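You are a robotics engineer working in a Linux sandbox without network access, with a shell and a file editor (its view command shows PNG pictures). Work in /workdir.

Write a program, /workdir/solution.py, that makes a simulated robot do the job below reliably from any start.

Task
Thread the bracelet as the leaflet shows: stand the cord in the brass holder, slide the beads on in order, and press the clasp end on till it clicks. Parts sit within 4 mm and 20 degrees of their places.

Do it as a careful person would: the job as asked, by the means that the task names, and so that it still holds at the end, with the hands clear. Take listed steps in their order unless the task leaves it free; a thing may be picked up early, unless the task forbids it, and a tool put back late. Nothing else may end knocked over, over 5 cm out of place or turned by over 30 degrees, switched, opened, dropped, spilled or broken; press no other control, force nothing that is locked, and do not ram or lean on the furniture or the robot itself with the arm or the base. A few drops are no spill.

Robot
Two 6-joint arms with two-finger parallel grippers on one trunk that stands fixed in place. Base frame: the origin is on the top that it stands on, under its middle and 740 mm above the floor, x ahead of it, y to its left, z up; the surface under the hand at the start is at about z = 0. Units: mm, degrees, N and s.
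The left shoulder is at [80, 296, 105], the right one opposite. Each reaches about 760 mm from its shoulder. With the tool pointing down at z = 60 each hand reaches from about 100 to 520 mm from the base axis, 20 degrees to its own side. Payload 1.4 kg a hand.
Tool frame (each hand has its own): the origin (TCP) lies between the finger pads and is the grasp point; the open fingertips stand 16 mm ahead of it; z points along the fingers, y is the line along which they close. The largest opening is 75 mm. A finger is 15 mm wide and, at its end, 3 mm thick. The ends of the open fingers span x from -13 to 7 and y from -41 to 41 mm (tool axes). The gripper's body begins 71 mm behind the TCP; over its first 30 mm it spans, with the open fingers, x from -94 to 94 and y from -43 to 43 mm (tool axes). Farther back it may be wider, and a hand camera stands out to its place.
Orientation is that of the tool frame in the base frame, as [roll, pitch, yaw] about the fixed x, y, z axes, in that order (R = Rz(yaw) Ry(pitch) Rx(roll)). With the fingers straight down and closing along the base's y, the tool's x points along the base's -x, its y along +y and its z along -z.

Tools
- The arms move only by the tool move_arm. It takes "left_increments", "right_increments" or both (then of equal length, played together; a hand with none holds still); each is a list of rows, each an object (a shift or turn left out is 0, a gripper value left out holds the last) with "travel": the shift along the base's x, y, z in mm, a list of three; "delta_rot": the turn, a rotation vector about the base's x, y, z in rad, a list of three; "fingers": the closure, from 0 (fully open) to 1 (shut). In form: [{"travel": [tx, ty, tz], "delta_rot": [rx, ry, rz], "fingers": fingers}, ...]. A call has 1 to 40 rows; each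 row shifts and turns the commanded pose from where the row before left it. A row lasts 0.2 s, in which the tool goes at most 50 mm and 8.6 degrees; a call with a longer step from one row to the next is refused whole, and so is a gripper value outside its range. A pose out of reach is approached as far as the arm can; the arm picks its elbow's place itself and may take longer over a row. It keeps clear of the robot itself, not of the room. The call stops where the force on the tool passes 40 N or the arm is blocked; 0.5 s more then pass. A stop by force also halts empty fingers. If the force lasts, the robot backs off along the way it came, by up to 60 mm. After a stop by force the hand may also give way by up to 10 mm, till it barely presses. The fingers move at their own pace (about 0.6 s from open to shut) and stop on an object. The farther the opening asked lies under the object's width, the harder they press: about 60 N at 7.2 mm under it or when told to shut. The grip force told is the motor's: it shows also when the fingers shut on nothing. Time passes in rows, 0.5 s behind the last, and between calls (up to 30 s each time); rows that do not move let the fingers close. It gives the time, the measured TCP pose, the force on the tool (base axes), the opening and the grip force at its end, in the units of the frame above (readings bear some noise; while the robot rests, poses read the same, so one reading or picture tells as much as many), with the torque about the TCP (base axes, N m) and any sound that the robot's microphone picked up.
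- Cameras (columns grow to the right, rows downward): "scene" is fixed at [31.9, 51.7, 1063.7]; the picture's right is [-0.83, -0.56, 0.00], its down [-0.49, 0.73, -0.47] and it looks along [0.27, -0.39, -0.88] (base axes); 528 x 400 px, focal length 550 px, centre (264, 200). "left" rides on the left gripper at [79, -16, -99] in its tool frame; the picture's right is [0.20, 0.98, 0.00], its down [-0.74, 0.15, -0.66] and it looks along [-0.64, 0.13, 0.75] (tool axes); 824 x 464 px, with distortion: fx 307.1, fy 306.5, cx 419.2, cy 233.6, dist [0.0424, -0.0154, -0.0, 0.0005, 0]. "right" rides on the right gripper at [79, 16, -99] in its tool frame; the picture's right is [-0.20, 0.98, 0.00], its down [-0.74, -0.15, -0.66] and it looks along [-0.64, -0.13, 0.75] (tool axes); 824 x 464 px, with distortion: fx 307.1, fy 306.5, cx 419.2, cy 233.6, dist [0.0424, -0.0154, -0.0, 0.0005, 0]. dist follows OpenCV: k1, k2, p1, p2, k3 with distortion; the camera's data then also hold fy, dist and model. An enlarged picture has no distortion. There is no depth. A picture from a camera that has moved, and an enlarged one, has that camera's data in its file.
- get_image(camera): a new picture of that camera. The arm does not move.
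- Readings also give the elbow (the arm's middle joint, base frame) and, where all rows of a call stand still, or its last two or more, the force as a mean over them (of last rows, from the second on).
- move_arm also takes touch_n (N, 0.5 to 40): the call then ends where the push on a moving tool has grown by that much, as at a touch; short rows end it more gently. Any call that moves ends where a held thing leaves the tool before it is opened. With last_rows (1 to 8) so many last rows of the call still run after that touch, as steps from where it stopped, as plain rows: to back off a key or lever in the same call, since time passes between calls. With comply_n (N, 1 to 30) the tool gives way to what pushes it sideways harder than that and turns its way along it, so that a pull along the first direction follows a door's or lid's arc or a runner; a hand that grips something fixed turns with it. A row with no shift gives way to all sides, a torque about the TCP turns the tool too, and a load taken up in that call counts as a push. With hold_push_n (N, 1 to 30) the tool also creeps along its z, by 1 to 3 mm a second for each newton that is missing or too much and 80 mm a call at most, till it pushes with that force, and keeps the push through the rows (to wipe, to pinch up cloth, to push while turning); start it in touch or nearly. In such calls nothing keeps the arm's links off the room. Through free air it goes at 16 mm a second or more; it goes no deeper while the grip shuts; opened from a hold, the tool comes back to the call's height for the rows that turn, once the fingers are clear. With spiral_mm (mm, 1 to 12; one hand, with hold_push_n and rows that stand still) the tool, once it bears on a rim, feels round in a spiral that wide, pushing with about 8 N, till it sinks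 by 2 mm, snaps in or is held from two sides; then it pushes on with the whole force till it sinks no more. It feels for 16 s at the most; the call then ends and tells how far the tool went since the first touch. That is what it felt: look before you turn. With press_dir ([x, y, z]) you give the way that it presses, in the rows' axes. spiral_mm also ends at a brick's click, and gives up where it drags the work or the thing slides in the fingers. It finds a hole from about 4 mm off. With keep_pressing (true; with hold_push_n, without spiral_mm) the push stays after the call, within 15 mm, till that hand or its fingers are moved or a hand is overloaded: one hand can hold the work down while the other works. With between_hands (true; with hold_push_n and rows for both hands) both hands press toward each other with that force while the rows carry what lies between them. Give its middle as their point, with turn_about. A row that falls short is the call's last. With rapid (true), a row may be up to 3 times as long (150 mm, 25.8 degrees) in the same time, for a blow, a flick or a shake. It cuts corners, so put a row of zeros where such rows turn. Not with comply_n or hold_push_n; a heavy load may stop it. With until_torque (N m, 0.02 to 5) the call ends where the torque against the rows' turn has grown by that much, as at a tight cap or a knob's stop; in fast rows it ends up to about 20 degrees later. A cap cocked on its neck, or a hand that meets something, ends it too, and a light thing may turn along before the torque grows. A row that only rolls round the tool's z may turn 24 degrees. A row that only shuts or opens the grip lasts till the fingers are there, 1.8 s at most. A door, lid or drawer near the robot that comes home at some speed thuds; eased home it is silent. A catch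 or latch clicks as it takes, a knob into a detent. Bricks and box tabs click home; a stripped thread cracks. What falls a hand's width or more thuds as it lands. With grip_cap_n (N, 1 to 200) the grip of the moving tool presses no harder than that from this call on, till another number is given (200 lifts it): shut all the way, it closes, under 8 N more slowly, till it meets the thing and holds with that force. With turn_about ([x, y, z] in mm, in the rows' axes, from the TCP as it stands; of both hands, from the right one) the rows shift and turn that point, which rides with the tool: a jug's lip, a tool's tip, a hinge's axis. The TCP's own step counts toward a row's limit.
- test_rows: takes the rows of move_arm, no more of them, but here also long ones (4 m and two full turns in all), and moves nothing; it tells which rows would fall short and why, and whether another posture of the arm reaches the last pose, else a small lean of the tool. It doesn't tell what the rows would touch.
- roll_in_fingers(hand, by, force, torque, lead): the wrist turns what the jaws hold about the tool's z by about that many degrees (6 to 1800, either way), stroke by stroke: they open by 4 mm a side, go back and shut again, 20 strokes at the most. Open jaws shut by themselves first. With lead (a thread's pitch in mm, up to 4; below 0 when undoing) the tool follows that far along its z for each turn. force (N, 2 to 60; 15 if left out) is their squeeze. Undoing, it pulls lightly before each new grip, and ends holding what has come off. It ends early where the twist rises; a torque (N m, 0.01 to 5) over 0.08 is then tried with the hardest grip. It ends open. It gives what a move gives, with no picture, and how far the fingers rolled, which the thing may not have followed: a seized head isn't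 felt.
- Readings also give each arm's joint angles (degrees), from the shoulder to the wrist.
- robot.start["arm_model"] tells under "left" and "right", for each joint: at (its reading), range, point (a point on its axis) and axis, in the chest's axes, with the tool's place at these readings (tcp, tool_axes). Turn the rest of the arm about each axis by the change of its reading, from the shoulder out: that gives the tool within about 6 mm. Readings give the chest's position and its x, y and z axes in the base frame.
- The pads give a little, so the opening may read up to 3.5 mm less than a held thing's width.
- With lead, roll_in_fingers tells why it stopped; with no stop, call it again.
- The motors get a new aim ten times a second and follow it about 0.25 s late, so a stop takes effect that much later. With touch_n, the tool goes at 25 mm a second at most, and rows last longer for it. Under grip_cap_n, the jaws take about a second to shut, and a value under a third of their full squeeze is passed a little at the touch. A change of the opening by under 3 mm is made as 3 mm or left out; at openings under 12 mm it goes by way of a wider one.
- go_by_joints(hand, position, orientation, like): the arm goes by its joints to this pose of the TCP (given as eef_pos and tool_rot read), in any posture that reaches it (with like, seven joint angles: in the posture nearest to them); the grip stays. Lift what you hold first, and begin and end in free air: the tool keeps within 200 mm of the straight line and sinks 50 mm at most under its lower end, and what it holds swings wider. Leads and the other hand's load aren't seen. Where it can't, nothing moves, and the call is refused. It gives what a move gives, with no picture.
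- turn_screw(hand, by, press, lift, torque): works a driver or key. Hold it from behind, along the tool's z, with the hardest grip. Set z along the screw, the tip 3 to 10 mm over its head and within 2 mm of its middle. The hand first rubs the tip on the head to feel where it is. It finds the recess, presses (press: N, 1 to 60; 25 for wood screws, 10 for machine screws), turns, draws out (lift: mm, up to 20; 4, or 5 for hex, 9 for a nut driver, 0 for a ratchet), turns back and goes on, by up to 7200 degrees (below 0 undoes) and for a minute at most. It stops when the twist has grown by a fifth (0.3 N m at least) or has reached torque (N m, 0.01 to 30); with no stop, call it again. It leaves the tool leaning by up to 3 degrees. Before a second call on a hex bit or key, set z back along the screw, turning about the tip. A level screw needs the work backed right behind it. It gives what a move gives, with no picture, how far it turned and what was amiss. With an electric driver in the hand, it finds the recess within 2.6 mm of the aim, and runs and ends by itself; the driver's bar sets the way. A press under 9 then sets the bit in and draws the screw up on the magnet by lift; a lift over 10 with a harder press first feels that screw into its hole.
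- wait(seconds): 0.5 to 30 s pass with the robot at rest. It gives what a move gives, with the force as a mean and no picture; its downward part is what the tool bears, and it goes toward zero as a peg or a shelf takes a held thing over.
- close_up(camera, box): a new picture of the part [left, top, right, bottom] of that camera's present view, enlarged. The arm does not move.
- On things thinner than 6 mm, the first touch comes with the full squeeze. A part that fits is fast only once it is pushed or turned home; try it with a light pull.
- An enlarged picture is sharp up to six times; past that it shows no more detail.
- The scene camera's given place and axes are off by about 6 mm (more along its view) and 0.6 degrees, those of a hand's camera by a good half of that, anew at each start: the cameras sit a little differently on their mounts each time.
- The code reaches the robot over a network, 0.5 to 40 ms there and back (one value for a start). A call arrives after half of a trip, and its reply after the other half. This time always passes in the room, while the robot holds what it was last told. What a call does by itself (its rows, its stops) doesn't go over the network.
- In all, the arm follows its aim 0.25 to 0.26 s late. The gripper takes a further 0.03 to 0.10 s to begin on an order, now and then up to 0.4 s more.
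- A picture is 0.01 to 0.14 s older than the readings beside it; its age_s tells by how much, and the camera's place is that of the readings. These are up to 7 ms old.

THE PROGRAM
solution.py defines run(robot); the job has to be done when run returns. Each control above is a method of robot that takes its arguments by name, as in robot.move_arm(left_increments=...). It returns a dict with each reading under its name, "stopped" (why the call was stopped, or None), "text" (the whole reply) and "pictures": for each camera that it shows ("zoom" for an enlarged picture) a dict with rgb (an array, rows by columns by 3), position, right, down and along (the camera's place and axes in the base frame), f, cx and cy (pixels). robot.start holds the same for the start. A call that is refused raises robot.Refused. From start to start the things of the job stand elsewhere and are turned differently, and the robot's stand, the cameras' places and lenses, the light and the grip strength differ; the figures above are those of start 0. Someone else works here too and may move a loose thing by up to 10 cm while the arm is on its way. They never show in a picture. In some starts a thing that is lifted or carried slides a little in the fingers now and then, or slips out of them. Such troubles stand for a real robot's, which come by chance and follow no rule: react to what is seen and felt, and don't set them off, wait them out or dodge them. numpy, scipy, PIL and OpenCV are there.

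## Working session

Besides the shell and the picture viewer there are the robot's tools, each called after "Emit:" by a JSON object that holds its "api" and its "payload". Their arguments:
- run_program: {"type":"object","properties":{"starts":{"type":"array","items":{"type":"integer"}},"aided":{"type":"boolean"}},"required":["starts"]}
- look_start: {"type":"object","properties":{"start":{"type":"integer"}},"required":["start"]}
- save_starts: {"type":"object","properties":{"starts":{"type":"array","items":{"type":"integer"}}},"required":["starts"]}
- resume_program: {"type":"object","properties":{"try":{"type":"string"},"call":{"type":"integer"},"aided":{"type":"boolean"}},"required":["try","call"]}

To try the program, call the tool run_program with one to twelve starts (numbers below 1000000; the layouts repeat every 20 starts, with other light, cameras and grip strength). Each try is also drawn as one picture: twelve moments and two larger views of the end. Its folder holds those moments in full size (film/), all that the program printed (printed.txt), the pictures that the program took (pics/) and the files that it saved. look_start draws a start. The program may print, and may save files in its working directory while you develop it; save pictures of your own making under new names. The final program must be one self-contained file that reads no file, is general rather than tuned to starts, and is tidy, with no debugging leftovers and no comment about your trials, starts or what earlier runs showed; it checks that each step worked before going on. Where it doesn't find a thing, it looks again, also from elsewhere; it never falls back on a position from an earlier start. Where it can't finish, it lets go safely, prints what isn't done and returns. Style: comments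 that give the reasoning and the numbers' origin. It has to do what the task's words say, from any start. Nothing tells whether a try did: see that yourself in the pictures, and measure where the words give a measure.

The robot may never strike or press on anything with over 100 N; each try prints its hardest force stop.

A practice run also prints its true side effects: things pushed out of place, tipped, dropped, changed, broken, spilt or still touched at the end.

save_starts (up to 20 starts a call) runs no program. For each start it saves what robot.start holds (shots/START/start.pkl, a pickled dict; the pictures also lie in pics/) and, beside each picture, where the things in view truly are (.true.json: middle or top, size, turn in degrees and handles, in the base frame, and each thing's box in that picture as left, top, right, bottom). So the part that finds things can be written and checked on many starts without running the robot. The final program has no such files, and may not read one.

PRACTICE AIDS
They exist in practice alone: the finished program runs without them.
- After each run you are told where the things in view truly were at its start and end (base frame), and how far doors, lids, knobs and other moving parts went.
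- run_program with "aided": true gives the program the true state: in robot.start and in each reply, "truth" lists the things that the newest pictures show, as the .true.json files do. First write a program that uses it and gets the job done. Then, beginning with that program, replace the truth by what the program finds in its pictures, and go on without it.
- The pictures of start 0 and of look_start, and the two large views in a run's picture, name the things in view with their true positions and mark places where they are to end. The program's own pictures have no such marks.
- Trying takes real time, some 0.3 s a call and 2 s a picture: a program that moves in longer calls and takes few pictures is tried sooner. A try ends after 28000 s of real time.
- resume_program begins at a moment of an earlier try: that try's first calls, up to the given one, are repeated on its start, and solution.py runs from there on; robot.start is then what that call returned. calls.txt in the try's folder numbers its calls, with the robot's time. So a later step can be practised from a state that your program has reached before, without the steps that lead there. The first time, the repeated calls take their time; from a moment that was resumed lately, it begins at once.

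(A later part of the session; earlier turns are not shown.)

View /workdir/my/a.png

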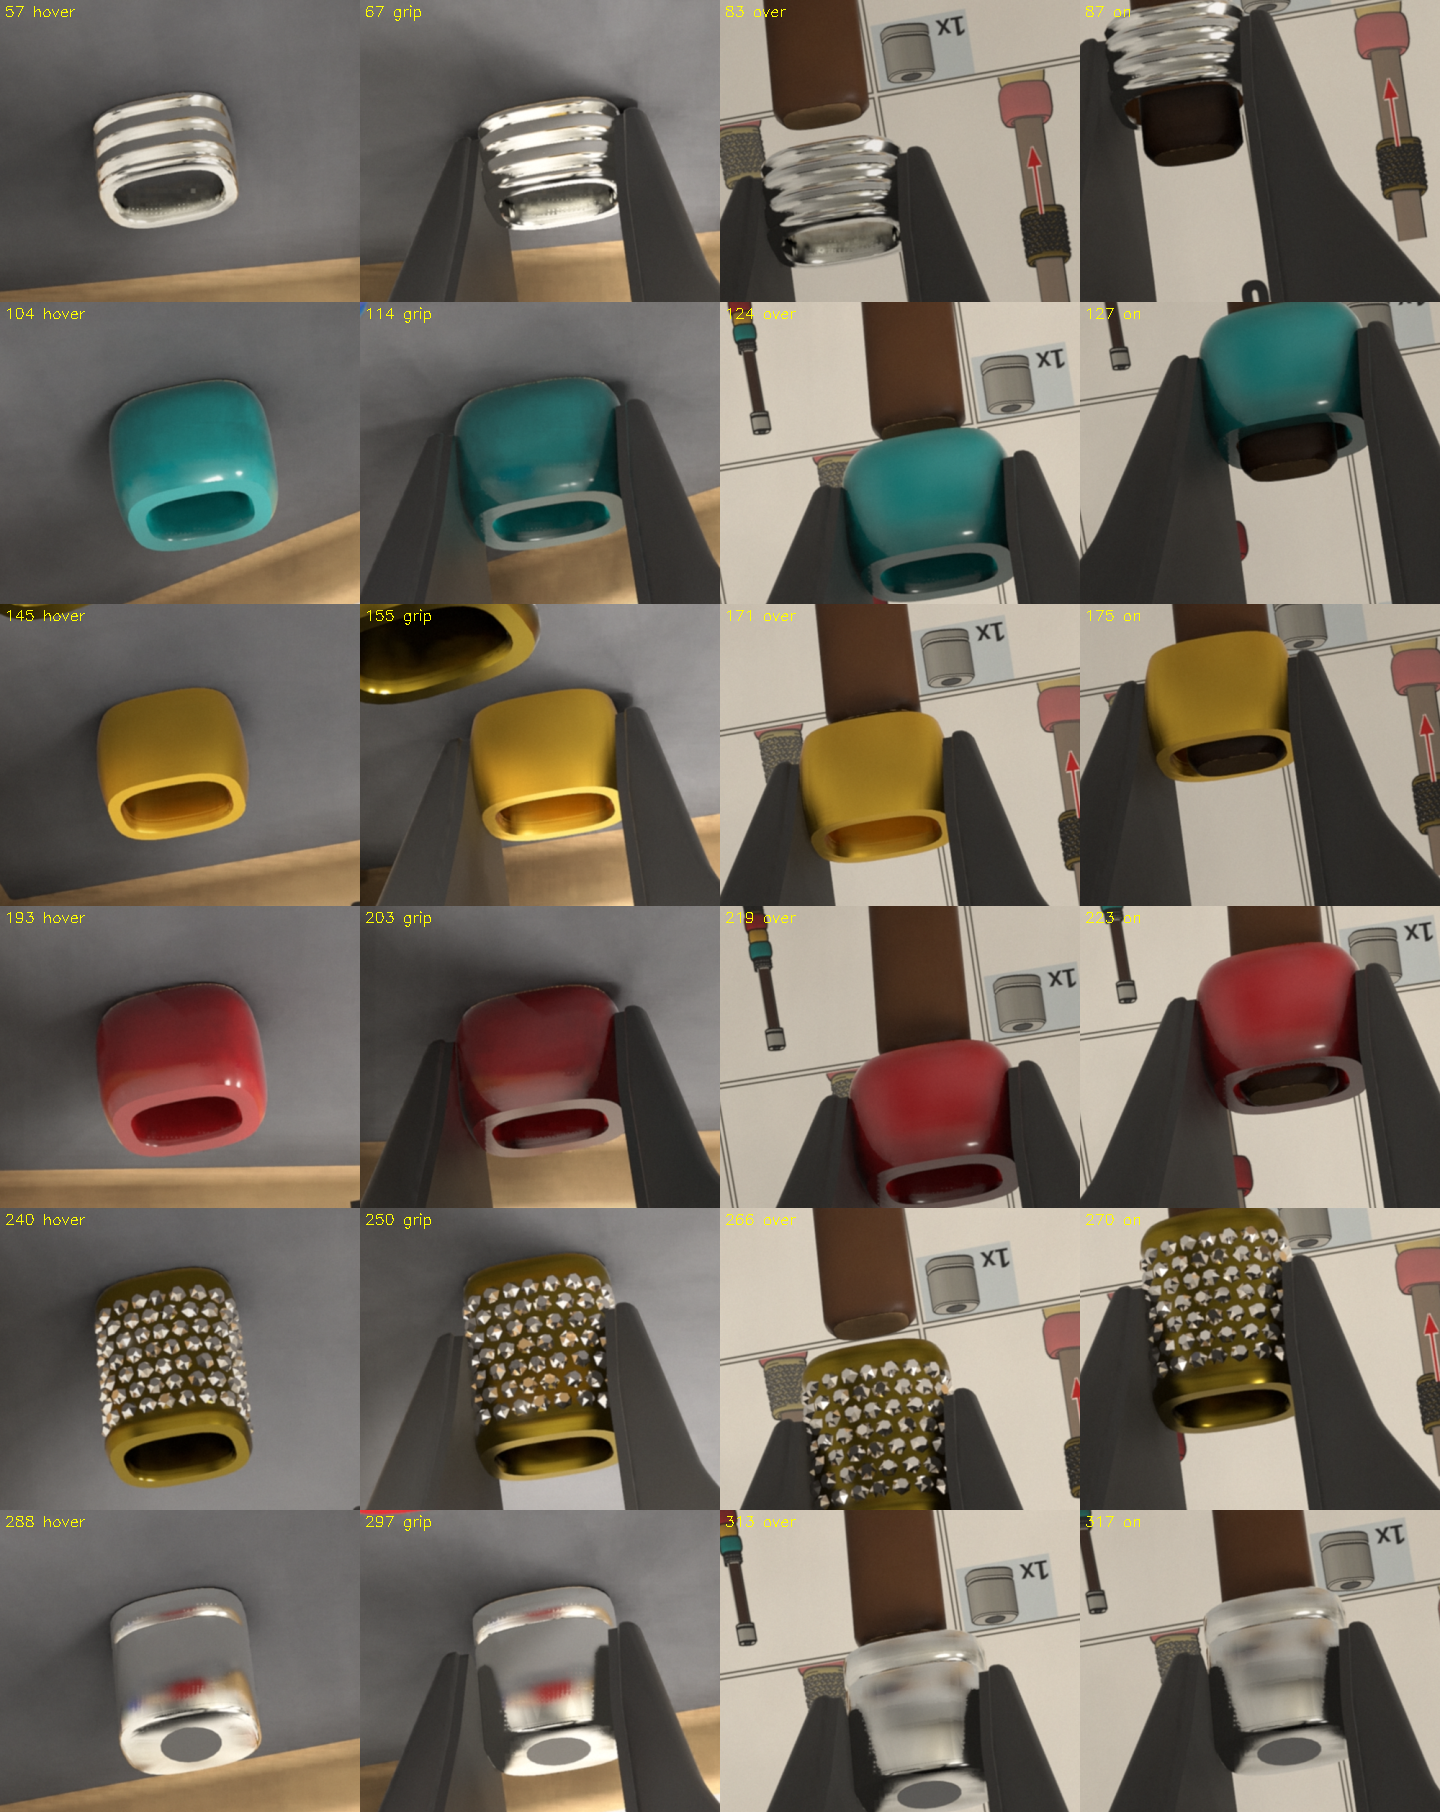

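```bash
cd /workdir && ls && cat lib0.py && cat lib1.py
```

```text
exp.py
kin.py
lay.py
lib0.py
lib1.py
mont.py
my
pics
runs
scan.py
shots
solution.py
start0
t1.py
t2.py
t3.py
t4.py
t5.py
vis0.py
import numpy as np, pickle
from scipy.spatial.transform import Rotation as Rot
np.set_printoptions(precision=2,suppress=True,linewidth=200)
def toolR(head,tilt):
    return Rot.from_euler('z',head,degrees=True).as_matrix()@Rot.from_euler('y',-tilt,degrees=True).as_matrix()@np.diag([-1.,1,-1])
LOG=[]
def rv(R): return Rot.from_matrix(R).as_rotvec()
class Arm:
    def __init__(s,robot,side):
        s.robot=robot; s.side=side; s.take(robot.start); s.cp=s.p.copy(); s.cR=s.R.copy()
    def take(s,r):
        s.r=r; s.p=np.array(r[s.side+'_eef_pos']); s.R=Rot.from_euler('xyz',r[s.side+'_tool_rot'],degrees=True).as_matrix()
        s.F=np.array(r[s.side+'_contact_force']); s.w=r[s.side+'_width']; s.q=np.array(r[s.side+'_joint angles'])[[0,1,3,4,5,6]]
    def rows(s,rows,**k):
        r=s.robot.move_arm(**{s.side+'_increments':rows},**k); s.take(r)
        for x in rows:
            s.cp=s.cp+np.array(x.get('travel',[0,0,0])); s.cR=Rot.from_rotvec(x.get('delta_rot',[0,0,0])).as_matrix()@s.cR
        if r['stopped']: s.cp=s.p.copy()
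        extra={k:str(v)[:90] for k,v in r.items() if not (k.startswith('left_') or k.startswith('right_') or k.startswith('chest') or k in('text','truth','pictures','t') or 'allow a turn' in k or k.startswith('stopped in')) and v is not None}
        print(s.side[0],'t',r['t'],'cmd',s.cp,'err',s.p-s.cp,np.degrees(rv(s.R@s.cR.T)),'F',s.F,'w',s.w,'q',s.q,extra)
        LOG.append(('move',s.side,s.cp.copy(),s.cR.copy(),{k:v for k,v in r.items() if k!='pictures'}))
        return r
    def to(s,p,R=None,f=None,step=25,hold=0,**k):
        R=s.cR if R is None else R
        d=np.array(p,float)-s.cp; w=rv(R@s.cR.T)
        n=int(max(1,np.ceil(np.linalg.norm(d)/step),np.ceil(np.degrees(np.linalg.norm(w))/7)))
        rows=[{'travel':(d/n).tolist(),'delta_rot':(w/n).tolist()} for _ in range(n)]+[{} for _ in range(hold)]
        if f is not None:
            for x in rows: x['fingers']=f
        return s.rows(rows,**k)
def snap(robot,cam,box=None,tag=''):
    r=robot.get_image(camera=cam) if box is None else robot.close_up(camera=cam,box=[int(b) for b in box])
    p=r['pictures'][cam if box is None else 'zoom']
    LOG.append(('pic',cam,tag,p,r.get('truth')))
    return p
def save(robot):
    pickle.dump((robot.start,LOG),open('log.pkl','wb'))
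def proj(p,X):
    d=np.array(X,float)-p['position']; z=d@p['along']
    return np.array([p['cx']+p['f']*(d@p['right'])/z,p['cy']+p['f']*(d@p['down'])/z]).T
def zbox(u,v,k=6,W=824,H=464):
    w,h=W/k/2,H/k/2
    u=min(max(u,w),W-w); v=min(max(v,h),H-h)
    return [u-w,v-h,u+w,v+h]
HS=dict(px=35,py=55,pz=8,pr=1.7,bx=17,by=20,bz=30,br=.5)
def hpts(eye,s):
    return cat(box_pts(eye,s['px'],s['py'],0,s['pz'],s['pr']),box_pts(eye,s['bx'],s['by'],s['pz']-s['br'],s['bz'],s['br'],crease=True))
def mount(robot,A):
    p=snap(robot,'right',zbox(415,195,3.2),tag='tips'); v=View(p); o=(v.o-A.p)@A.R; rays=[]
    for sg in(-1,1):
        tip=np.array([7,sg*39,16.]); d=tip-o; d[1]=0; d/=np.linalg.norm(d); up=np.array([d[2],0,-d[0]])
        g=np.arange(-10,10,.05); U,Y=np.meshgrid(-g,g,indexing='ij')
        P=tip+U[...,None]*up+Y[...,None]*[0,1,0]
        im=sample(v.im,v.proj(P@A.R.T+A.p)).mean(2)
        th=(np.percentile(im,5)+np.percentile(im,70))/2
        n,lab,stt,_=cv2.connectedComponentsWithStats((im<th).astype('u1')); k=1+stt[1:,4].argmax()
        top=stt[k,1]; cols=np.nonzero(lab[top+20]==k)[0]
        rays.append(P[top,int(cols.mean())]-o)
    a,b=[r/np.hypot(r[0],r[2]) for r in rays]; rho=78.4/(b[1]-a[1])
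    e=np.array([7,0,16.])-rho*(a+b)/2-o
    print('mount',o,e); return e
class Eye:
    def __init__(s,robot,A): s.robot=robot; s.A=A; s.e=np.zeros(3); s.Q=np.eye(3); s.t=np.zeros(3)
    def view(s,at=None,k=1,tag=''):
        A=s.A
        if at is None: p=snap(s.robot,'right',tag=tag)
        else:
            d=(np.array(at,float)-s.tp())@(s.Q@A.R)-[80,16,-99]-s.e
            C=np.array([[-.2,.98,0],[-.74,-.15,-.66],[-.64,-.13,.75]]); d=C@d
            p=snap(s.robot,'right',zbox(419+307*d[0]/d[2],233+307*d[1]/d[2],k),tag=tag)
        v=View(p); v.o0=v.o+A.R@s.e; v.R0=v.R; v.o=s.tp()+s.Q@(v.o0-A.p); v.R=s.Q@v.R
        LOG.append(('pose',v.o.copy(),v.R.copy(),s.tp(),s.Q@A.R))
        return v
    def tp(s): return s.A.p+s.t
    def fix(s,v,o,R):
        s.Q=R@v.R0.T; s.t=o-s.Q@(v.o0-s.A.p)-s.A.p; print('  fix',s.t,np.degrees(rv(s.Q)))
    def tray(s,t):
        v=s.view(tag='wide'); o,R,n,m,_=fit_tray_cam(v,t['centre'],t['yaw']); print('  tray',n,m); s.fix(v,o,R)
    def holder(s,c,k=2):
        v=s.view([c[0],c[1],15],k,tag='holder'); it=dict(v=v,o=v.o-[c[0],c[1],0],R=v.R,pts=hpts); joint([it],HS,[],[20,12,8,5,3,2],prior=.05)
        s.fix(v,it['o']+[c[0],c[1],0],it['R'])
    def go(s,p,R=None,n=0,**k):
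        A=s.A; p=np.array(p,float)-s.t
        A.to(p,None if R is None else s.Q.T@R,**k)
        for i in range(n):
            if np.abs(p-A.p).max()<.4: break
            A.to(A.cp+(p-A.p)*.9,hold=1)
def truth(r,name,near=None):
    ts=[t for t in r['truth'] if name in t['name']]
    if near is not None: ts.sort(key=lambda t:np.linalg.norm(np.array(t['centre'])-near))
    return ts[0] if ts else None
def brief(r,name,near=None):
    t=truth(r,name,near); return t and (t['centre'],t['yaw'],t['tilt'],t['foot_top_z'])
def fw(w): return 1-w/75
CAST={'centre':[239,-80],'yaw':-83}; CER={'centre':[245,-299],'yaw':-86}; HC=np.array([380.,-198.])

def block(E,c,yaw,k=3):
    v=E.view([c[0],c[1],15],k,tag='block'); Rb=rotz(yaw); c=np.array([c[0],c[1],0.])
    it=dict(v=v,o=(v.o-c)@Rb,R=Rb.T@v.R,pts=lambda e,s:box_pts(e,30,30,0,22,1.5),im=wood(v),signed=True); joint([it],{},[],[40,25,12,6,3,2],prior=.05)
    E.fix(v,Rb@it['o']+c,Rb@it['R'])
def cord_step(robot,R,E):
    E.go([250,-430,230],toolR(-70,28),hold=2); E.e=mount(robot,R)
    E.go([260,-280,130],toolR(0,10),hold=2); E.tray(CER)
    E.go([240,-100,110],toolR(0,15),hold=2); E.tray(CAST)
    G=np.array([1,0,11.]); Rg=toolR(-1,15); c=np.array([366,-81,136.])
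    E.go(c-Rg@G-[35,0,0],Rg,f=fw(40),hold=2); block(E,c,-91)
    E.go(c-Rg@G,Rg,n=1,hold=2); block(E,c,-91);  E.go(c-Rg@G,Rg,n=2)
    R.rows([{'fingers':1}]*2,grip_cap_n=25); r=R.rows([{}]*2); print(brief(r,'cord'),r['right_gripper_force'])
    block(E,c,-91); E.view([366,-81,22],6,tag='foot')
    ft=(np.array([366,-81,6.])-E.tp())@(E.Q@R.R); print('foot in tool',ft); Rin=rotz(1)@E.Q@R.R
    E.view(c,6,tag='cordheld')
    E.go(E.tp()+[0,0,45],step=10); r=R.r; print(brief(r,'cord'))
    foot=np.array([HC[0],HC[1],36.])
    E.go(foot+[0,0,12]-Rin@ft,Rin,step=15,hold=2); E.holder(HC)
    E.go(foot-Rin@ft,Rin,n=1,hold=2); E.holder(HC,3)
    E.go(foot-[0,0,3]-E.Q@R.R@ft,n=3);  E.view(foot,6,tag='ins'); print(brief(R.r,'cord'))
    r=R.rows([{'travel':[0,0,-3]}]*9,touch_n=6); print(r['stopped'],brief(r,'cord'),E.tp()+E.Q@R.R@ft)
    E.view(foot,6,tag='ins')
    r=R.rows([{}]*2); 
    r=R.rows([{'fingers':fw(30)}]*3); E.view(foot,6,tag='ins'); print(brief(r,'cord'))
    R.cp=R.p.copy()
    R.rows([{'travel':[-20,0,10]}]*2); 
```

```bash
cd /workdir && cat vis0.py && cat exp.py && cat kin.py && cat mont.py
```

```text
import numpy as np, cv2
from scipy.spatial.transform import Rotation as Rot
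from scipy.optimize import least_squares
def rotv(w): return cv2.Rodrigues(np.asarray(w,float))[0]
def rotz(a): return rotv([0,0,np.radians(a)])
class View:
    def __init__(s,pic):
        rgb=pic['rgb']; s.f=pic['f']; s.c=np.array([pic['cx'],pic['cy']])
        if 'dist' in pic:
            K=np.array([[s.f,0,s.c[0]-.5],[0,pic['fy'],s.c[1]-.5],[0,0,1]]); K2=K.copy(); K2[1,1]=s.f
            m=cv2.initUndistortRectifyMap(K,np.array(pic['dist']),None,K2,rgb.shape[1::-1],cv2.CV_32FC1)
            rgb=cv2.remap(rgb,*m,cv2.INTER_CUBIC,borderMode=cv2.BORDER_REPLICATE)
        s.rgb=rgb; s.im=cv2.GaussianBlur(rgb.astype('f4'),(0,0),0.8)
        s.o=np.array(pic['position'],float); s.R=Rot.from_matrix(np.array([pic['right'],pic['down'],pic['along']]).T).as_matrix()
        s.H,s.W=rgb.shape[:2]
    def proj(s,X,o=None,R=None):
        d=(X-(s.o if o is None else o))@(s.R if R is None else R)
        return s.c+s.f*d[...,:2]/np.maximum(d[...,2:],1)
    def ray(s,uv):
        uv=np.asarray(uv,float); d=np.concatenate([(uv-s.c)/s.f,np.ones(uv.shape[:-1]+(1,))],-1)
        return d@s.R.T
    def inside(s,uv,m=3): return (uv[...,0]>m)&(uv[...,1]>m)&(uv[...,0]<s.W-m)&(uv[...,1]<s.H-m)
def sample(im,uv):
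    uv=(uv-.5).astype('f4'); return cv2.remap(im,uv[...,0],uv[...,1],cv2.INTER_LINEAR,borderMode=cv2.BORDER_REPLICATE)
def edges(im,uv,n,reach,signed=False):
    t=np.arange(-np.ceil(reach)-1.5,np.ceil(reach)+1.6,0.5)
    tang=np.stack([-n[:,1],n[:,0]],1)
    prof=sum(sample(im,uv[:,None]+t[None,:,None]*n[:,None]+k*tang[:,None]) for k in(-1.5,0,1.5))/3
    g=prof[:,2:]-prof[:,:-2]; t=t[1:-1]
    g=np.maximum(-g,0) if signed else (np.linalg.norm(g,axis=2) if g.ndim==3 else np.abs(g))
    peak=(g[:,1:-1]>=g[:,2:])&(g[:,1:-1]>g[:,:-2])
    sc=g[:,1:-1]*peak*np.exp(-.5*(t[1:-1]/reach)**2)
    k=sc.argmax(1)+1; i=np.arange(len(uv))
    a,b,c=g[i,k-1],g[i,k],g[i,k+1]
    off=t[k]+.25*(a-c)/np.minimum(a-2*b+c,-1e-6)
    return off,b*(sc.max(1)>0)
def draw(v,uv,col=(0,255,0),im=None,k=1):
    im=cv2.resize(v.rgb[:,:,::-1],None,fx=k,fy=k,interpolation=cv2.INTER_CUBIC) if im is None else im
    for p in uv:
        if np.abs(p).max()<5000: cv2.circle(im,tuple(int(x) for x in (p*k-.5)*16),12,col,-1,cv2.LINE_AA,4)
    return im
def tray_pts(eye,t=6.7,rho=2.55,L=78,Wd=59.1,H=13.9,fl=4):
    X=[];T=[];N=[]
    for ax,sg in((0,1),(0,-1),(1,1),(1,-1)):
        e=np.zeros(3);e[ax]=sg; a=np.zeros(3);a[1-ax]=1; half,run=((L,Wd),(Wd,L))[ax]
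        z=np.array([0,0,1.]); s=np.linspace(-run+16,run-16,24)[:,None]
        ey=np.array([eye@e,eye[2]])
        for side in(-1,1):
            wall=half-t if side<0 else half
            facing=(ey[0]-wall)*side>0
            if facing and side<0: c,r=np.array([wall,fl]),0
            elif facing: c,r=np.array([wall-rho,rho+2]),rho
            else: c,r=np.array([wall-side*rho,H-rho]),rho
            d=ey-c; d/=np.linalg.norm(d); nn=np.array([d[1],-d[0]])*side
            c=c+r*nn
            X.append(c[0]*e+c[1]*z+s*a); T.append(np.tile(a,(24,1))); N.append(np.tile(nn[0]*e+nn[1]*z,(24,1)))
    return np.vstack(X),np.vstack(T),np.vstack(N)
def normals(pr,X,T,N):
    uv=pr(X); t=pr(X+.1*T)-uv; n=np.stack([-t[:,1],t[:,0]],1); n/=np.linalg.norm(n,axis=1)[:,None]+1e-12
    n*=np.where(((pr(X+.1*N)-uv)*n).sum(1)<0,-1,1)[:,None]
    return uv,n
def wood(v): return v.im[...,0]-v.im[...,2]
def fit_tray_cam(v,c,yaw,shape={},reaches=(25,15,8,4,2,2)):
    Rt=rotz(yaw); c=np.array([c[0],c[1],0.]); o,R=v.o.copy(),v.R.copy(); im=wood(v)
    for reach in reaches:
        reach=max(reach*v.f/307*0.8,2)
        X,T,N=tray_pts((o-c)@Rt,**shape); X=X@Rt.T+c;T=T@Rt.T;N=N@Rt.T
        uv,n=normals(lambda X:v.proj(X,o,R),X,T,N)
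        off,st=edges(im,uv,n,reach,True); ok=v.inside(uv,5)&(st>4)
        tgt=uv+off[:,None]*n
        def res(x): return np.r_[(((v.proj(X,o+x[:3],rotv(x[3:]/200)@R)-tgt)*n).sum(1))[ok],x*0.05*reach]
        s=least_squares(res,np.zeros(6),loss='cauchy',f_scale=reach/5); o=o+s.x[:3]; R=rotv(s.x[3:]/200)@R
    r=s.fun[:-6]
    return o,R,(np.abs(r)<0.7).sum(),np.median(np.abs(r)),v.proj(X,o,R)
def ortho(v,c,z,half,ppm,o=None,R=None,yaw=0):
    g=(np.arange(int(2*half*ppm))+.5)/ppm-half
    X,Y=np.meshgrid(-g,-g,indexing='ij')
    P=np.stack([X,Y,np.zeros_like(X)],-1)@rotz(yaw).T+[c[0],c[1],z]
    return sample(v.rgb,v.proj(P,o,R))[:,:,::-1].copy()
def box_pts(eye,hx,hy,z0,z1,rho,n=16,crease=False,inset=4):
    X=[];T=[];N=[];K=[]
    half=np.array([hx,hy,(z1-z0)/2]); c0=np.array([0,0,(z0+z1)/2]); e=eye-c0
    for ax in range(3):
        i,j=[(1,2),(0,2),(0,1)][ax]
        for si in(-1,1):
            for sj in(-1,1):
                fi=e[i]*si>half[i]; fj=e[j]*sj>half[j]
                if not(fi or fj) or (fi and fj and not crease): continue
                c=np.zeros(3); c[i]=si*(half[i]-rho); c[j]=sj*(half[j]-rho)
                a=np.eye(3)[ax]; nn=np.cross(a,e-c); nn/=np.linalg.norm(nn)
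                out=np.zeros(3); out[i]=si; out[j]=sj
                if fi and fj: nn=out/2**.5
                elif nn@out<0: nn=-nn
                m=n if ax<2 else n//2
                r=max(half[ax]-inset,.5)
                X.append(c0+c+rho*nn+np.linspace(-r,r,m)[:,None]*a); T.append(np.tile(a,(m,1))); N.append(np.tile(nn,(m,1))); K.append(np.full(m,fi and fj))
    return np.vstack(X),np.vstack(T),np.vstack(N)
def oval(a,b,n,z,m=48):
    t=(np.arange(m)+.5)*2*np.pi/m; c,s=np.cos(t),np.sin(t)
    r=(np.abs(c)**n+np.abs(s)**n)**(-1/n); x,y=r*c,r*s
    N=np.stack([np.sign(x)*np.abs(x)**(n-1)/a,np.sign(y)*np.abs(y)**(n-1)/b,0*x],1); N/=np.linalg.norm(N,axis=1)[:,None]
    return np.stack([a*x,b*y,z+0*x],1),np.stack([-N[:,1],N[:,0],0*x],1),N
def cat(*parts): return tuple(np.concatenate(p) for p in zip(*parts))
def joint(items,sh,keys,reaches,verbose=True,fs=.5,prior=0.01):
    """items: dict(v,o,R (camera in object frame),pts(eye,sh),free(6 bools), im, signed)"""
    for reach in reaches:
        obs=[]
        for it in items:
            v=it['v']; uv,n=normals(lambda X:v.proj(X,it['o'],it['R']),*it['pts'](it['o'],sh))
            off,s=edges(it.get('im',v.im),uv,n,reach*it.get('k',1),it.get('signed',False)); obs.append((uv+off[:,None]*n,n,v.inside(uv,5)&(s>it.get('min',5))))
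        def pose(it,y):
            y=y*it.get('free',np.ones(6)); Q=rotv(y[3:]/it.get('lever',100)); return Q@(it['o']+y[:3]),Q@it['R']
        def res(x):
            s2=dict(sh); r=[]
            for a,b in zip(keys,x): s2[a]+=b
            for k,it in enumerate(items):
                tg,n,ok=obs[k]; o,R=pose(it,x[len(keys)+6*k:][:6])
                r.append((((it['v'].proj(it['pts'](it['o'],s2,)[0] if keys else it['X'],o,R)-tg)*n).sum(1))[ok])
            return np.concatenate(r+[x*prior*reach])
        for it in items: it['X']=it['pts'](it['o'],sh)[0]
        s=least_squares(res,np.zeros(len(keys)+6*len(items)),loss='cauchy',f_scale=max(fs,reach/5),max_nfev=10)
        for a,b in zip(keys,s.x): sh[a]+=b
        for k,it in enumerate(items): it['o'],it['R']=pose(it,s.x[len(keys)+6*k:][:6])
        if verbose and keys: print({a:round(float(sh[a]),2) for a in keys},round(np.median(np.abs(s.fun)),2))
    return sh
def pick(robot,R,E,name,pos,yaw,L,h,tray,tilt=28):
    Rg=toolR(yaw+90,tilt); fwd=rotz(yaw+90)@[1,0,0]; c=np.array([pos[0],pos[1],4+h/2])
    tcp=c-2.5*fwd-[0,0,3]-Rg@[7,0,16]
    E.go([250,E.tp()[1],230],toolR(0,28),f=fw(L+12))
    E.go(tcp+[0,0,70],Rg,hold=1); E.tray(tray); E.view(c,6,tag=('far',name,c,yaw))
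    E.go(tcp+[0,0,22],Rg,hold=2); E.tray(tray); E.view(c,6,tag=('hover',name,c,yaw))
    E.go(tcp,Rg,n=2,step=12,hold=1); E.tray(tray); E.view(c,6,tag=('at',name,c,yaw)); print('tcp err',E.tp()-tcp)
    r=R.rows([{'fingers':1}],grip_cap_n=18); print('GRIP',r['right_gripper_force'],R.w,brief(r,name,c))
    E.view(c,6,tag=('grip',name,c,yaw)); g=(c-E.tp())@(E.Q@R.R)
    E.go(E.tp()+[0,0,30],step=15); E.view(E.tp()+E.Q@R.R@g,6,tag=('lift',name,c,yaw)); print(brief(R.r,name,c+[0,0,30]))
    return g
def thread(robot,R,E,name,g,h,down):
    Rg=toolR(0,28); top=np.array([377.5,-200.5,210])
    E.go([min(E.tp()[0],270),E.tp()[1],240],Rg)
    E.go(top+[0,0,h/2+12]-Rg@g,Rg,hold=1)
    for i in range(4):
        E.view(top+[0,0,5],6,tag=('over',name)); tr={'truth':LOG[-2][4]}
        b=truth(tr,name,top); cd=truth(tr,'bracelet cord'); print('over',brief(tr,name,top),brief(tr,'bracelet cord'))
        d=np.array([cd['centre'][0],cd['centre'][1],210+h/2+4])-b['centre']
        if np.abs(d).max()<.6: break
        R.rows([{'travel':d.tolist()},{}])
    if name=='clasp':
        r=R.rows([{'travel':[0,0,-2]}]*10,touch_n=8); E.view(top,6,tag=('on',name)); print('ON',brief({'truth':LOG[-2][4]},name,top))
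        for i in range(6):
            r=R.rows([{'travel':[0,0,-3]},{},{}]); E.view(top,6,tag=('on',name)); print('ON',brief({'truth':LOG[-2][4]},name,top),brief({'truth':LOG[-2][4]},'bracelet cord'))
            if 'click' in r['text']: print(r['text']); break
    else:
        r=R.rows([{'travel':[0,0,-2]}]*9+[{}],touch_n=8); E.view(top,6,tag=('on',name)); print('ON',brief({'truth':LOG[-2][4]},name,top))
        if down: r=R.rows([{'travel':[0,0,-down/10]}]*10,touch_n=8)
        E.view(tag='wide');  print('DOWN',brief({'truth':LOG[-2][4]},name,top),brief({'truth':LOG[-2][4]},'bracelet cord'))
    r=R.rows([{'fingers':fw(32)}]*3); R.cp=R.p.copy()
    R.rows([{'travel':[-25,0,5]}]*3); E.view(tag='wide'); print('END',brief(R.r,name,[377,-200,100]))
def run(robot):
    R=Arm(robot,'right'); E=Eye(robot,R)
    cord_step(robot,R,E)
    for name,pos,yaw,L,h,tray,down in [('spacer',(257,-33),-74,15,9,CAST,0),('teal',(268,-298),-105,18,13,CER,60),('gold',(268,-120),-82,16,11,CAST,40),('red',(271,-342),-68,18,13,CER,0),('crystal',(222,-126),-70,15,20,CAST,40),('clasp',(264,-254),-86,15,16,CER,0)]:
        print('=====',name)
        g=pick(robot,R,E,name,pos,yaw,L,h,tray); thread(robot,R,E,name,g,h,down)
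    save(robot)
import numpy as np, pickle
from scipy.spatial.transform import Rotation as Rot
class Kin:
    def __init__(s, start, side):
        m=start['arm_model'][side]; idx=[0,1,3,4,5,6]
        s.at=np.array(m['at'])[idx]; s.rng=np.array(m['range'])[idx]
        s.pt=np.array(m['point'])[idx]+np.array([0,0,105.]); s.ax=np.array(m['axis'])[idx]
        s.ax/=np.linalg.norm(s.ax,axis=1)[:,None]
        s.tcp=np.array(m['tcp'])+np.array([0,0,105.]); s.R=Rot.from_matrix(np.array(m['tool_axes']).T).as_matrix()
    def fk(s,q,full=False):
        R=np.eye(3); t=np.zeros(3); P=[];A=[]
        for i in range(6):
            P.append(R@s.pt[i]+t); A.append(R@s.ax[i])
            Ri=Rot.from_rotvec(s.ax[i]*np.radians(q[i]-s.at[i])).as_matrix()
            t=t+R@(s.pt[i]-Ri@s.pt[i]); R=R@Ri
        p=R@s.tcp+t
        if full: return p,R@s.R,np.array(P),np.array(A)
        return p,R@s.R
    def ik(s,p,R,q0=None,n=60):
        q=np.array(s.at if q0 is None else q0,float)
        for _ in range(n):
            pp,RR,P,A=s.fk(q,True)
            e=np.r_[p-pp,200*Rot.from_matrix(R@RR.T).as_rotvec()]
            if np.abs(e).max()<0.01: break
            J=np.vstack([np.cross(A,pp-P).T,200*A.T])
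            dq=np.degrees(np.linalg.solve(J.T@J+25*np.eye(6),J.T@e))
            q+=dq*min(1,20/np.abs(dq).max())
        return q,np.abs(e).max()
    def margin(s,q): return np.minimum(q-s.rng[:,0],s.rng[:,1]-q)
def toolR(head,tilt):
    # head: azimuth of the tool's -x when down; tilt>0 leans the fingers toward that azimuth
    return Rot.from_euler('z',head,degrees=True).as_matrix()@Rot.from_euler('y',-tilt,degrees=True).as_matrix()@np.diag([-1.,1,-1])
if __name__=='__main__':
    d=pickle.load(open('shots/2/start.pkl','rb'))
    print(d['arm_model']['right']); print(d['right_eef_pos'],d['right_tool_rot'])
    print(d['arm_model']['left'])
    k=Kin(d,'right')
    np.set_printoptions(precision=0,suppress=True)
    for tilt in (0,15,30,45):
        for r in (150,200,250,300,350,400,450,500):
            out=[]
            for z in (20,100,200,240,280):
                q,e=k.ik(np.array([60+r,-300,z]),toolR(0,tilt))
                out.append('%5.0f'%k.margin(q).min() if e<0.1 else '    X')
            print(tilt,r,*out)
import sys,cv2,numpy as np,glob
def mont(ims,cols,out='my/a.png',scale=1,labels=None):
    ims=[cv2.resize(i,None,fx=scale,fy=scale,interpolation=cv2.INTER_AREA if scale<1 else cv2.INTER_CUBIC) if scale!=1 else i.copy() for i in ims]
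    H=max(i.shape[0] for i in ims); W=max(i.shape[1] for i in ims)
    rows=(len(ims)+cols-1)//cols
    A=np.zeros((rows*H,cols*W,3),np.uint8)
    for k,i in enumerate(ims):
        if labels: cv2.putText(i,str(labels[k]),(4,16),0,0.5,(0,255,255),1)
        A[k//cols*H:k//cols*H+i.shape[0],k%cols*W:k%cols*W+i.shape[1]]=i
    cv2.imwrite(out,A)
if __name__=='__main__':
    run=sys.argv[1]; cols=int(sys.argv[2]); sc=float(sys.argv[3])
    fs=sorted(f for f in glob.glob(f'runs/{run}*/pics/*.png') if '/000_' not in f)
    if len(sys.argv)>4: fs=[fs[i] for i in eval(sys.argv[4])]
    print(len(fs))
    mont([cv2.imread(f) for f in fs],cols,scale=sc,labels=[f.split('/')[-1][:-4] for f in fs])
```

```bash
cd /workdir && ls runs/ runs/008* && tail -60 runs/008*/calls.txt && tail -40 runs/008*/printed.txt | cut -c1-330
```

```text
runs/:
002_start0
003_start4
004_start4
005_start18
006_start18
007_start18
008_start18

runs/008_start18:
calls.txt
film
film.png
log.pkl
pics
printed.txt
solution.py
177 145.0 s close_up
178 147.1 s move_arm
179 149.2 s move_arm
180 149.3 s close_up
181 150.2 s move_arm
182 150.2 s close_up
183 151.2 s move_arm
184 151.2 s close_up
185 152.1 s move_arm
186 152.1 s close_up
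187 153.1 s move_arm
188 155.6 s move_arm
189 155.6 s close_up
190 158.2 s move_arm
191 158.2 s get_image
192 159.5 s move_arm
193 160.7 s move_arm
194 160.7 s get_image
195 161.8 s move_arm
196 163.8 s move_arm
197 163.8 s get_image
198 163.8 s close_up
199 165.2 s move_arm
200 165.2 s get_image
201 165.3 s close_up
202 166.4 s move_arm
203 167.3 s move_arm
204 167.3 s get_image
205 167.4 s close_up
206 169.1 s move_arm
207 169.2 s close_up
208 170.3 s move_arm
209 170.3 s close_up
210 172.5 s move_arm
211 174.4 s move_arm
212 174.4 s close_up
213 175.4 s move_arm
214 175.4 s close_up
215 176.3 s move_arm
216 176.3 s close_up
217 177.3 s move_arm
218 177.3 s close_up
219 178.2 s move_arm
220 180.8 s move_arm
221 180.8 s close_up
222 181.9 s move_arm
223 182.0 s close_up
224 183.1 s move_arm
225 183.1 s close_up
226 184.3 s move_arm
227 184.3 s close_up
228 185.4 s move_arm
229 185.5 s close_up
230 186.6 s move_arm
231 186.6 s close_up
232 187.8 s move_arm
233 187.8 s close_up
234 189.1 s move_arm
235 190.3 s move_arm
236 190.3 s get_image
  fix [ 0.24  0.4  -0.89] [ 1.33  0.55 -0.58]
r t 165.2 cmd [ 259.94 -254.67   49.31] err [0.86 0.17 2.29] [ 0.17 -0.35 -0.14] F [-0.6  2.1  0. ] w 28.5 q [ 16.1 -31.4 145.8  37.4  96.7   9.7] {}
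  tray 144 0.18208861759132428
  fix [ 1.52  0.33 -1.25] [ 1.2   0.64 -0.55]
r t 166.4 cmd [ 258.66 -254.6    27.66] err [ 0.94 -0.    2.44] [-0.06 -0.07 -0.06] F [-0.3 -0.5 -0.5] w 28.5 q [ 16.2 -29.9 150.   32.   96.7   9.7] {}
r t 167.3 cmd [ 257.82 -254.6    25.46] err [ 0.88 -0.2   2.44] [-0.07  0.03  0.04] F [-0.1  0.5 -0.3] w 28.5 q [ 16.3 -29.9 150.6  31.5  96.7   9.7] {}
  tray 146 0.20912989419819125
  fix [ 1.14 -0.31 -0.57] [ 1.45  0.73 -0.52]
tcp err [-0.34 -0.85  0.92]
r t 169.1 cmd [ 257.82 -254.6    25.46] err [0.98 0.1  1.84] [ 0.03 -0.16 -0.02] F [-0.3 -0.2 -0.2] w 14.5 q [ 16.2 -29.9 150.8  31.1  96.6   9.7] {}
GRIP 14.9 14.5 ([265.0, -253.0, 12.0], -86.0, 0, [4.0, 20.0])
r t 170.3 cmd [ 258.8 -254.5   57.3] err [-0.5  0.  -1.3] [-0.    0.24 -0.02] F [-0.6 -0.4 -0.9] w 14.5 q [ 16.2 -31.7 144.8  39.3  96.6   9.7] {}
([264.0, -253.0, 41.0], -86.0, 0, [33.0, 49.0])
r t 172.5 cmd [ 258.3  -254.5   240.57] err [-1.3   0.2  -0.87] [0.31 0.22 0.56] F [-0.6 -0.7 -2.4] w 14.5 q [ 17.2 -24.2  97.8  79.1  98.6  13.8] {}
r t 174.4 cmd [ 372.28 -200.64  245.31] err [ 0.12 -0.46  0.69] [0.31 0.22 0.46] F [-0.4 -0.6 -2.1] w 14.5 q [ 20.5   2.   75.8  75.3 100.1  16.8] {}
over ([378.0, -201.0, 231.0], -90.0, 0, [223.0, 239.0]) ([377.0, -200.0, 113.0], -90.0, 0, [15.0, 210.0])
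r t 175.4 cmd [ 371.28 -199.64  236.31] err [ 0.02  0.54 -0.11] [0.21 0.52 0.52] F [1.5 0.3 1.7] w 14.5 q [ 20.9   1.4  78.8  73.3 100.2  17.1] {}
over ([377.0, -199.0, 221.0], -89.0, 1, [213.0, 229.0]) ([377.0, -200.0, 113.0], -90.0, 0, [15.0, 210.0])
r t 176.3 cmd [ 371.28 -200.64  237.31] err [ 0.52  1.04 -1.31] [0.21 0.52 0.52] F [-0.4 -0.4 -0.2] w 14.5 q [ 20.8   1.4  78.8  73.3 100.2  17.1] {}
over ([377.0, -199.0, 221.0], -89.0, 1, [213.0, 229.0]) ([377.0, -200.0, 113.0], -90.0, 0, [15.0, 210.0])
r t 177.3 cmd [ 371.28 -201.64  238.31] err [ 0.52  1.54 -2.21] [0.21 0.62 0.42] F [-0.3  0.2 -1.1] w 14.5 q [ 20.7   1.4  78.8  73.4 100.2  17. ] {}
over ([377.0, -199.0, 221.0], -89.0, 1, [213.0, 229.0]) ([377.0, -200.0, 113.0], -90.0, 0, [15.0, 210.0])
r t 178.2 cmd [ 371.28 -202.64  239.31] err [ 0.32  1.74 -1.21] [0.21 0.42 0.42] F [0.  0.6 0.1] w 14.5 q [ 20.6   1.3  78.4  73.6 100.2  17. ] {}
r t 180.8 cmd [ 371.28 -202.64  219.31] err [2.92 2.54 5.09] [ 0.68 -0.87  0.36] F [1.2 0.5 3.7] w 14.5 q [ 20.6  -0.6  84.2  68.5 100.2  16.9] {}
ON ([380.0, -199.0, 210.0], -89.0, 1, [201.0, 218.0])
r t 181.9 cmd [ 371.28 -202.64  216.31] err [3.92 2.34 7.89] [ 0.95 -1.57  0.41] F [-0.6  0.2  3.9] w 14.5 q [ 20.5  -1.1  85.   67.5 100.2  16.9] {}
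ON ([381.0, -199.0, 210.0], -89.0, 1, [201.0, 218.0]) ([379.0, -199.0, 113.0], -90.0, 1, [15.0, 210.0])
r t 183.1 cmd [ 371.28 -202.64  213.31] err [ 6.12  3.14 10.69] [ 1.22 -2.36  0.37] F [ 1.4 -0.5  4.6] w 14.5 q [ 20.5  -1.5  85.7  66.2 100.2  16.9] {}
ON ([383.0, -198.0, 210.0], -89.0, 2, [201.0, 218.0]) ([380.0, -199.0, 113.0], -90.0, 2, [15.0, 210.0])
r t 184.3 cmd [ 371.28 -202.64  210.31] err [ 7.72  3.64 12.99] [ 1.49 -3.16  0.33] F [1.1 0.1 4.6] w 14.5 q [ 20.5  -2.   86.6  65.  100.2  16.8] {}
ON ([385.0, -197.0, 209.0], -89.0, 3, [201.0, 218.0]) ([381.0, -199.0, 113.0], -90.0, 3, [15.0, 210.0])
r t 185.4 cmd [ 371.28 -202.64  207.31] err [10.02  4.44 15.59] [ 1.75 -4.06  0.39] F [-0.2  0.4  5.3] w 14.5 q [ 20.5  -2.3  87.3  63.7 100.3  16.9] {}
ON ([388.0, -197.0, 209.0], -89.0, 4, [201.0, 218.0]) ([383.0, -198.0, 112.0], -89.0, 4, [15.0, 210.0])
r t 186.6 cmd [ 371.28 -202.64  204.31] err [11.22  5.04 18.29] [ 1.92 -4.56  0.4 ] F [0.5 0.9 5.5] w 14.5 q [ 20.5  -2.6  87.9  62.9 100.4  16.8] {}
ON ([389.0, -196.0, 209.0], -89.0, 5, [200.0, 217.0]) ([383.0, -198.0, 112.0], -88.0, 4, [15.0, 210.0])
r t 187.8 cmd [ 371.28 -202.64  201.31] err [13.12  5.24 20.69] [ 2.09 -5.26  0.32] F [-0.1 -0.1  6. ] w 14.5 q [ 20.5  -3.   88.7  61.8 100.4  16.8] {}
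ON ([391.0, -196.0, 208.0], -89.0, 5, [200.0, 217.0]) ([384.0, -198.0, 112.0], -88.0, 5, [15.0, 210.0])
r t 189.1 cmd [ 371.28 -202.64  201.31] err [3.42 2.04 5.99] [ 0.6  -1.47  0.42] F [-0.1  0.6 -0.1] w 32.5 q [ 20.6  -2.2  90.   63.8 100.5  16.8] {}
r t 190.3 cmd [ 299.7 -200.6  222.3] err [-1.5 -1.8 -4.6] [ 0.14 -0.18  0.37] F [ 2.4 -0.1  1.3] w 32.5 q [ 27.2 -14.7  97.4  71.5 103.4  22.9] {}
END ([376.0, -199.0, 210.0], -68.0, 0, [202.0, 218.0])
```

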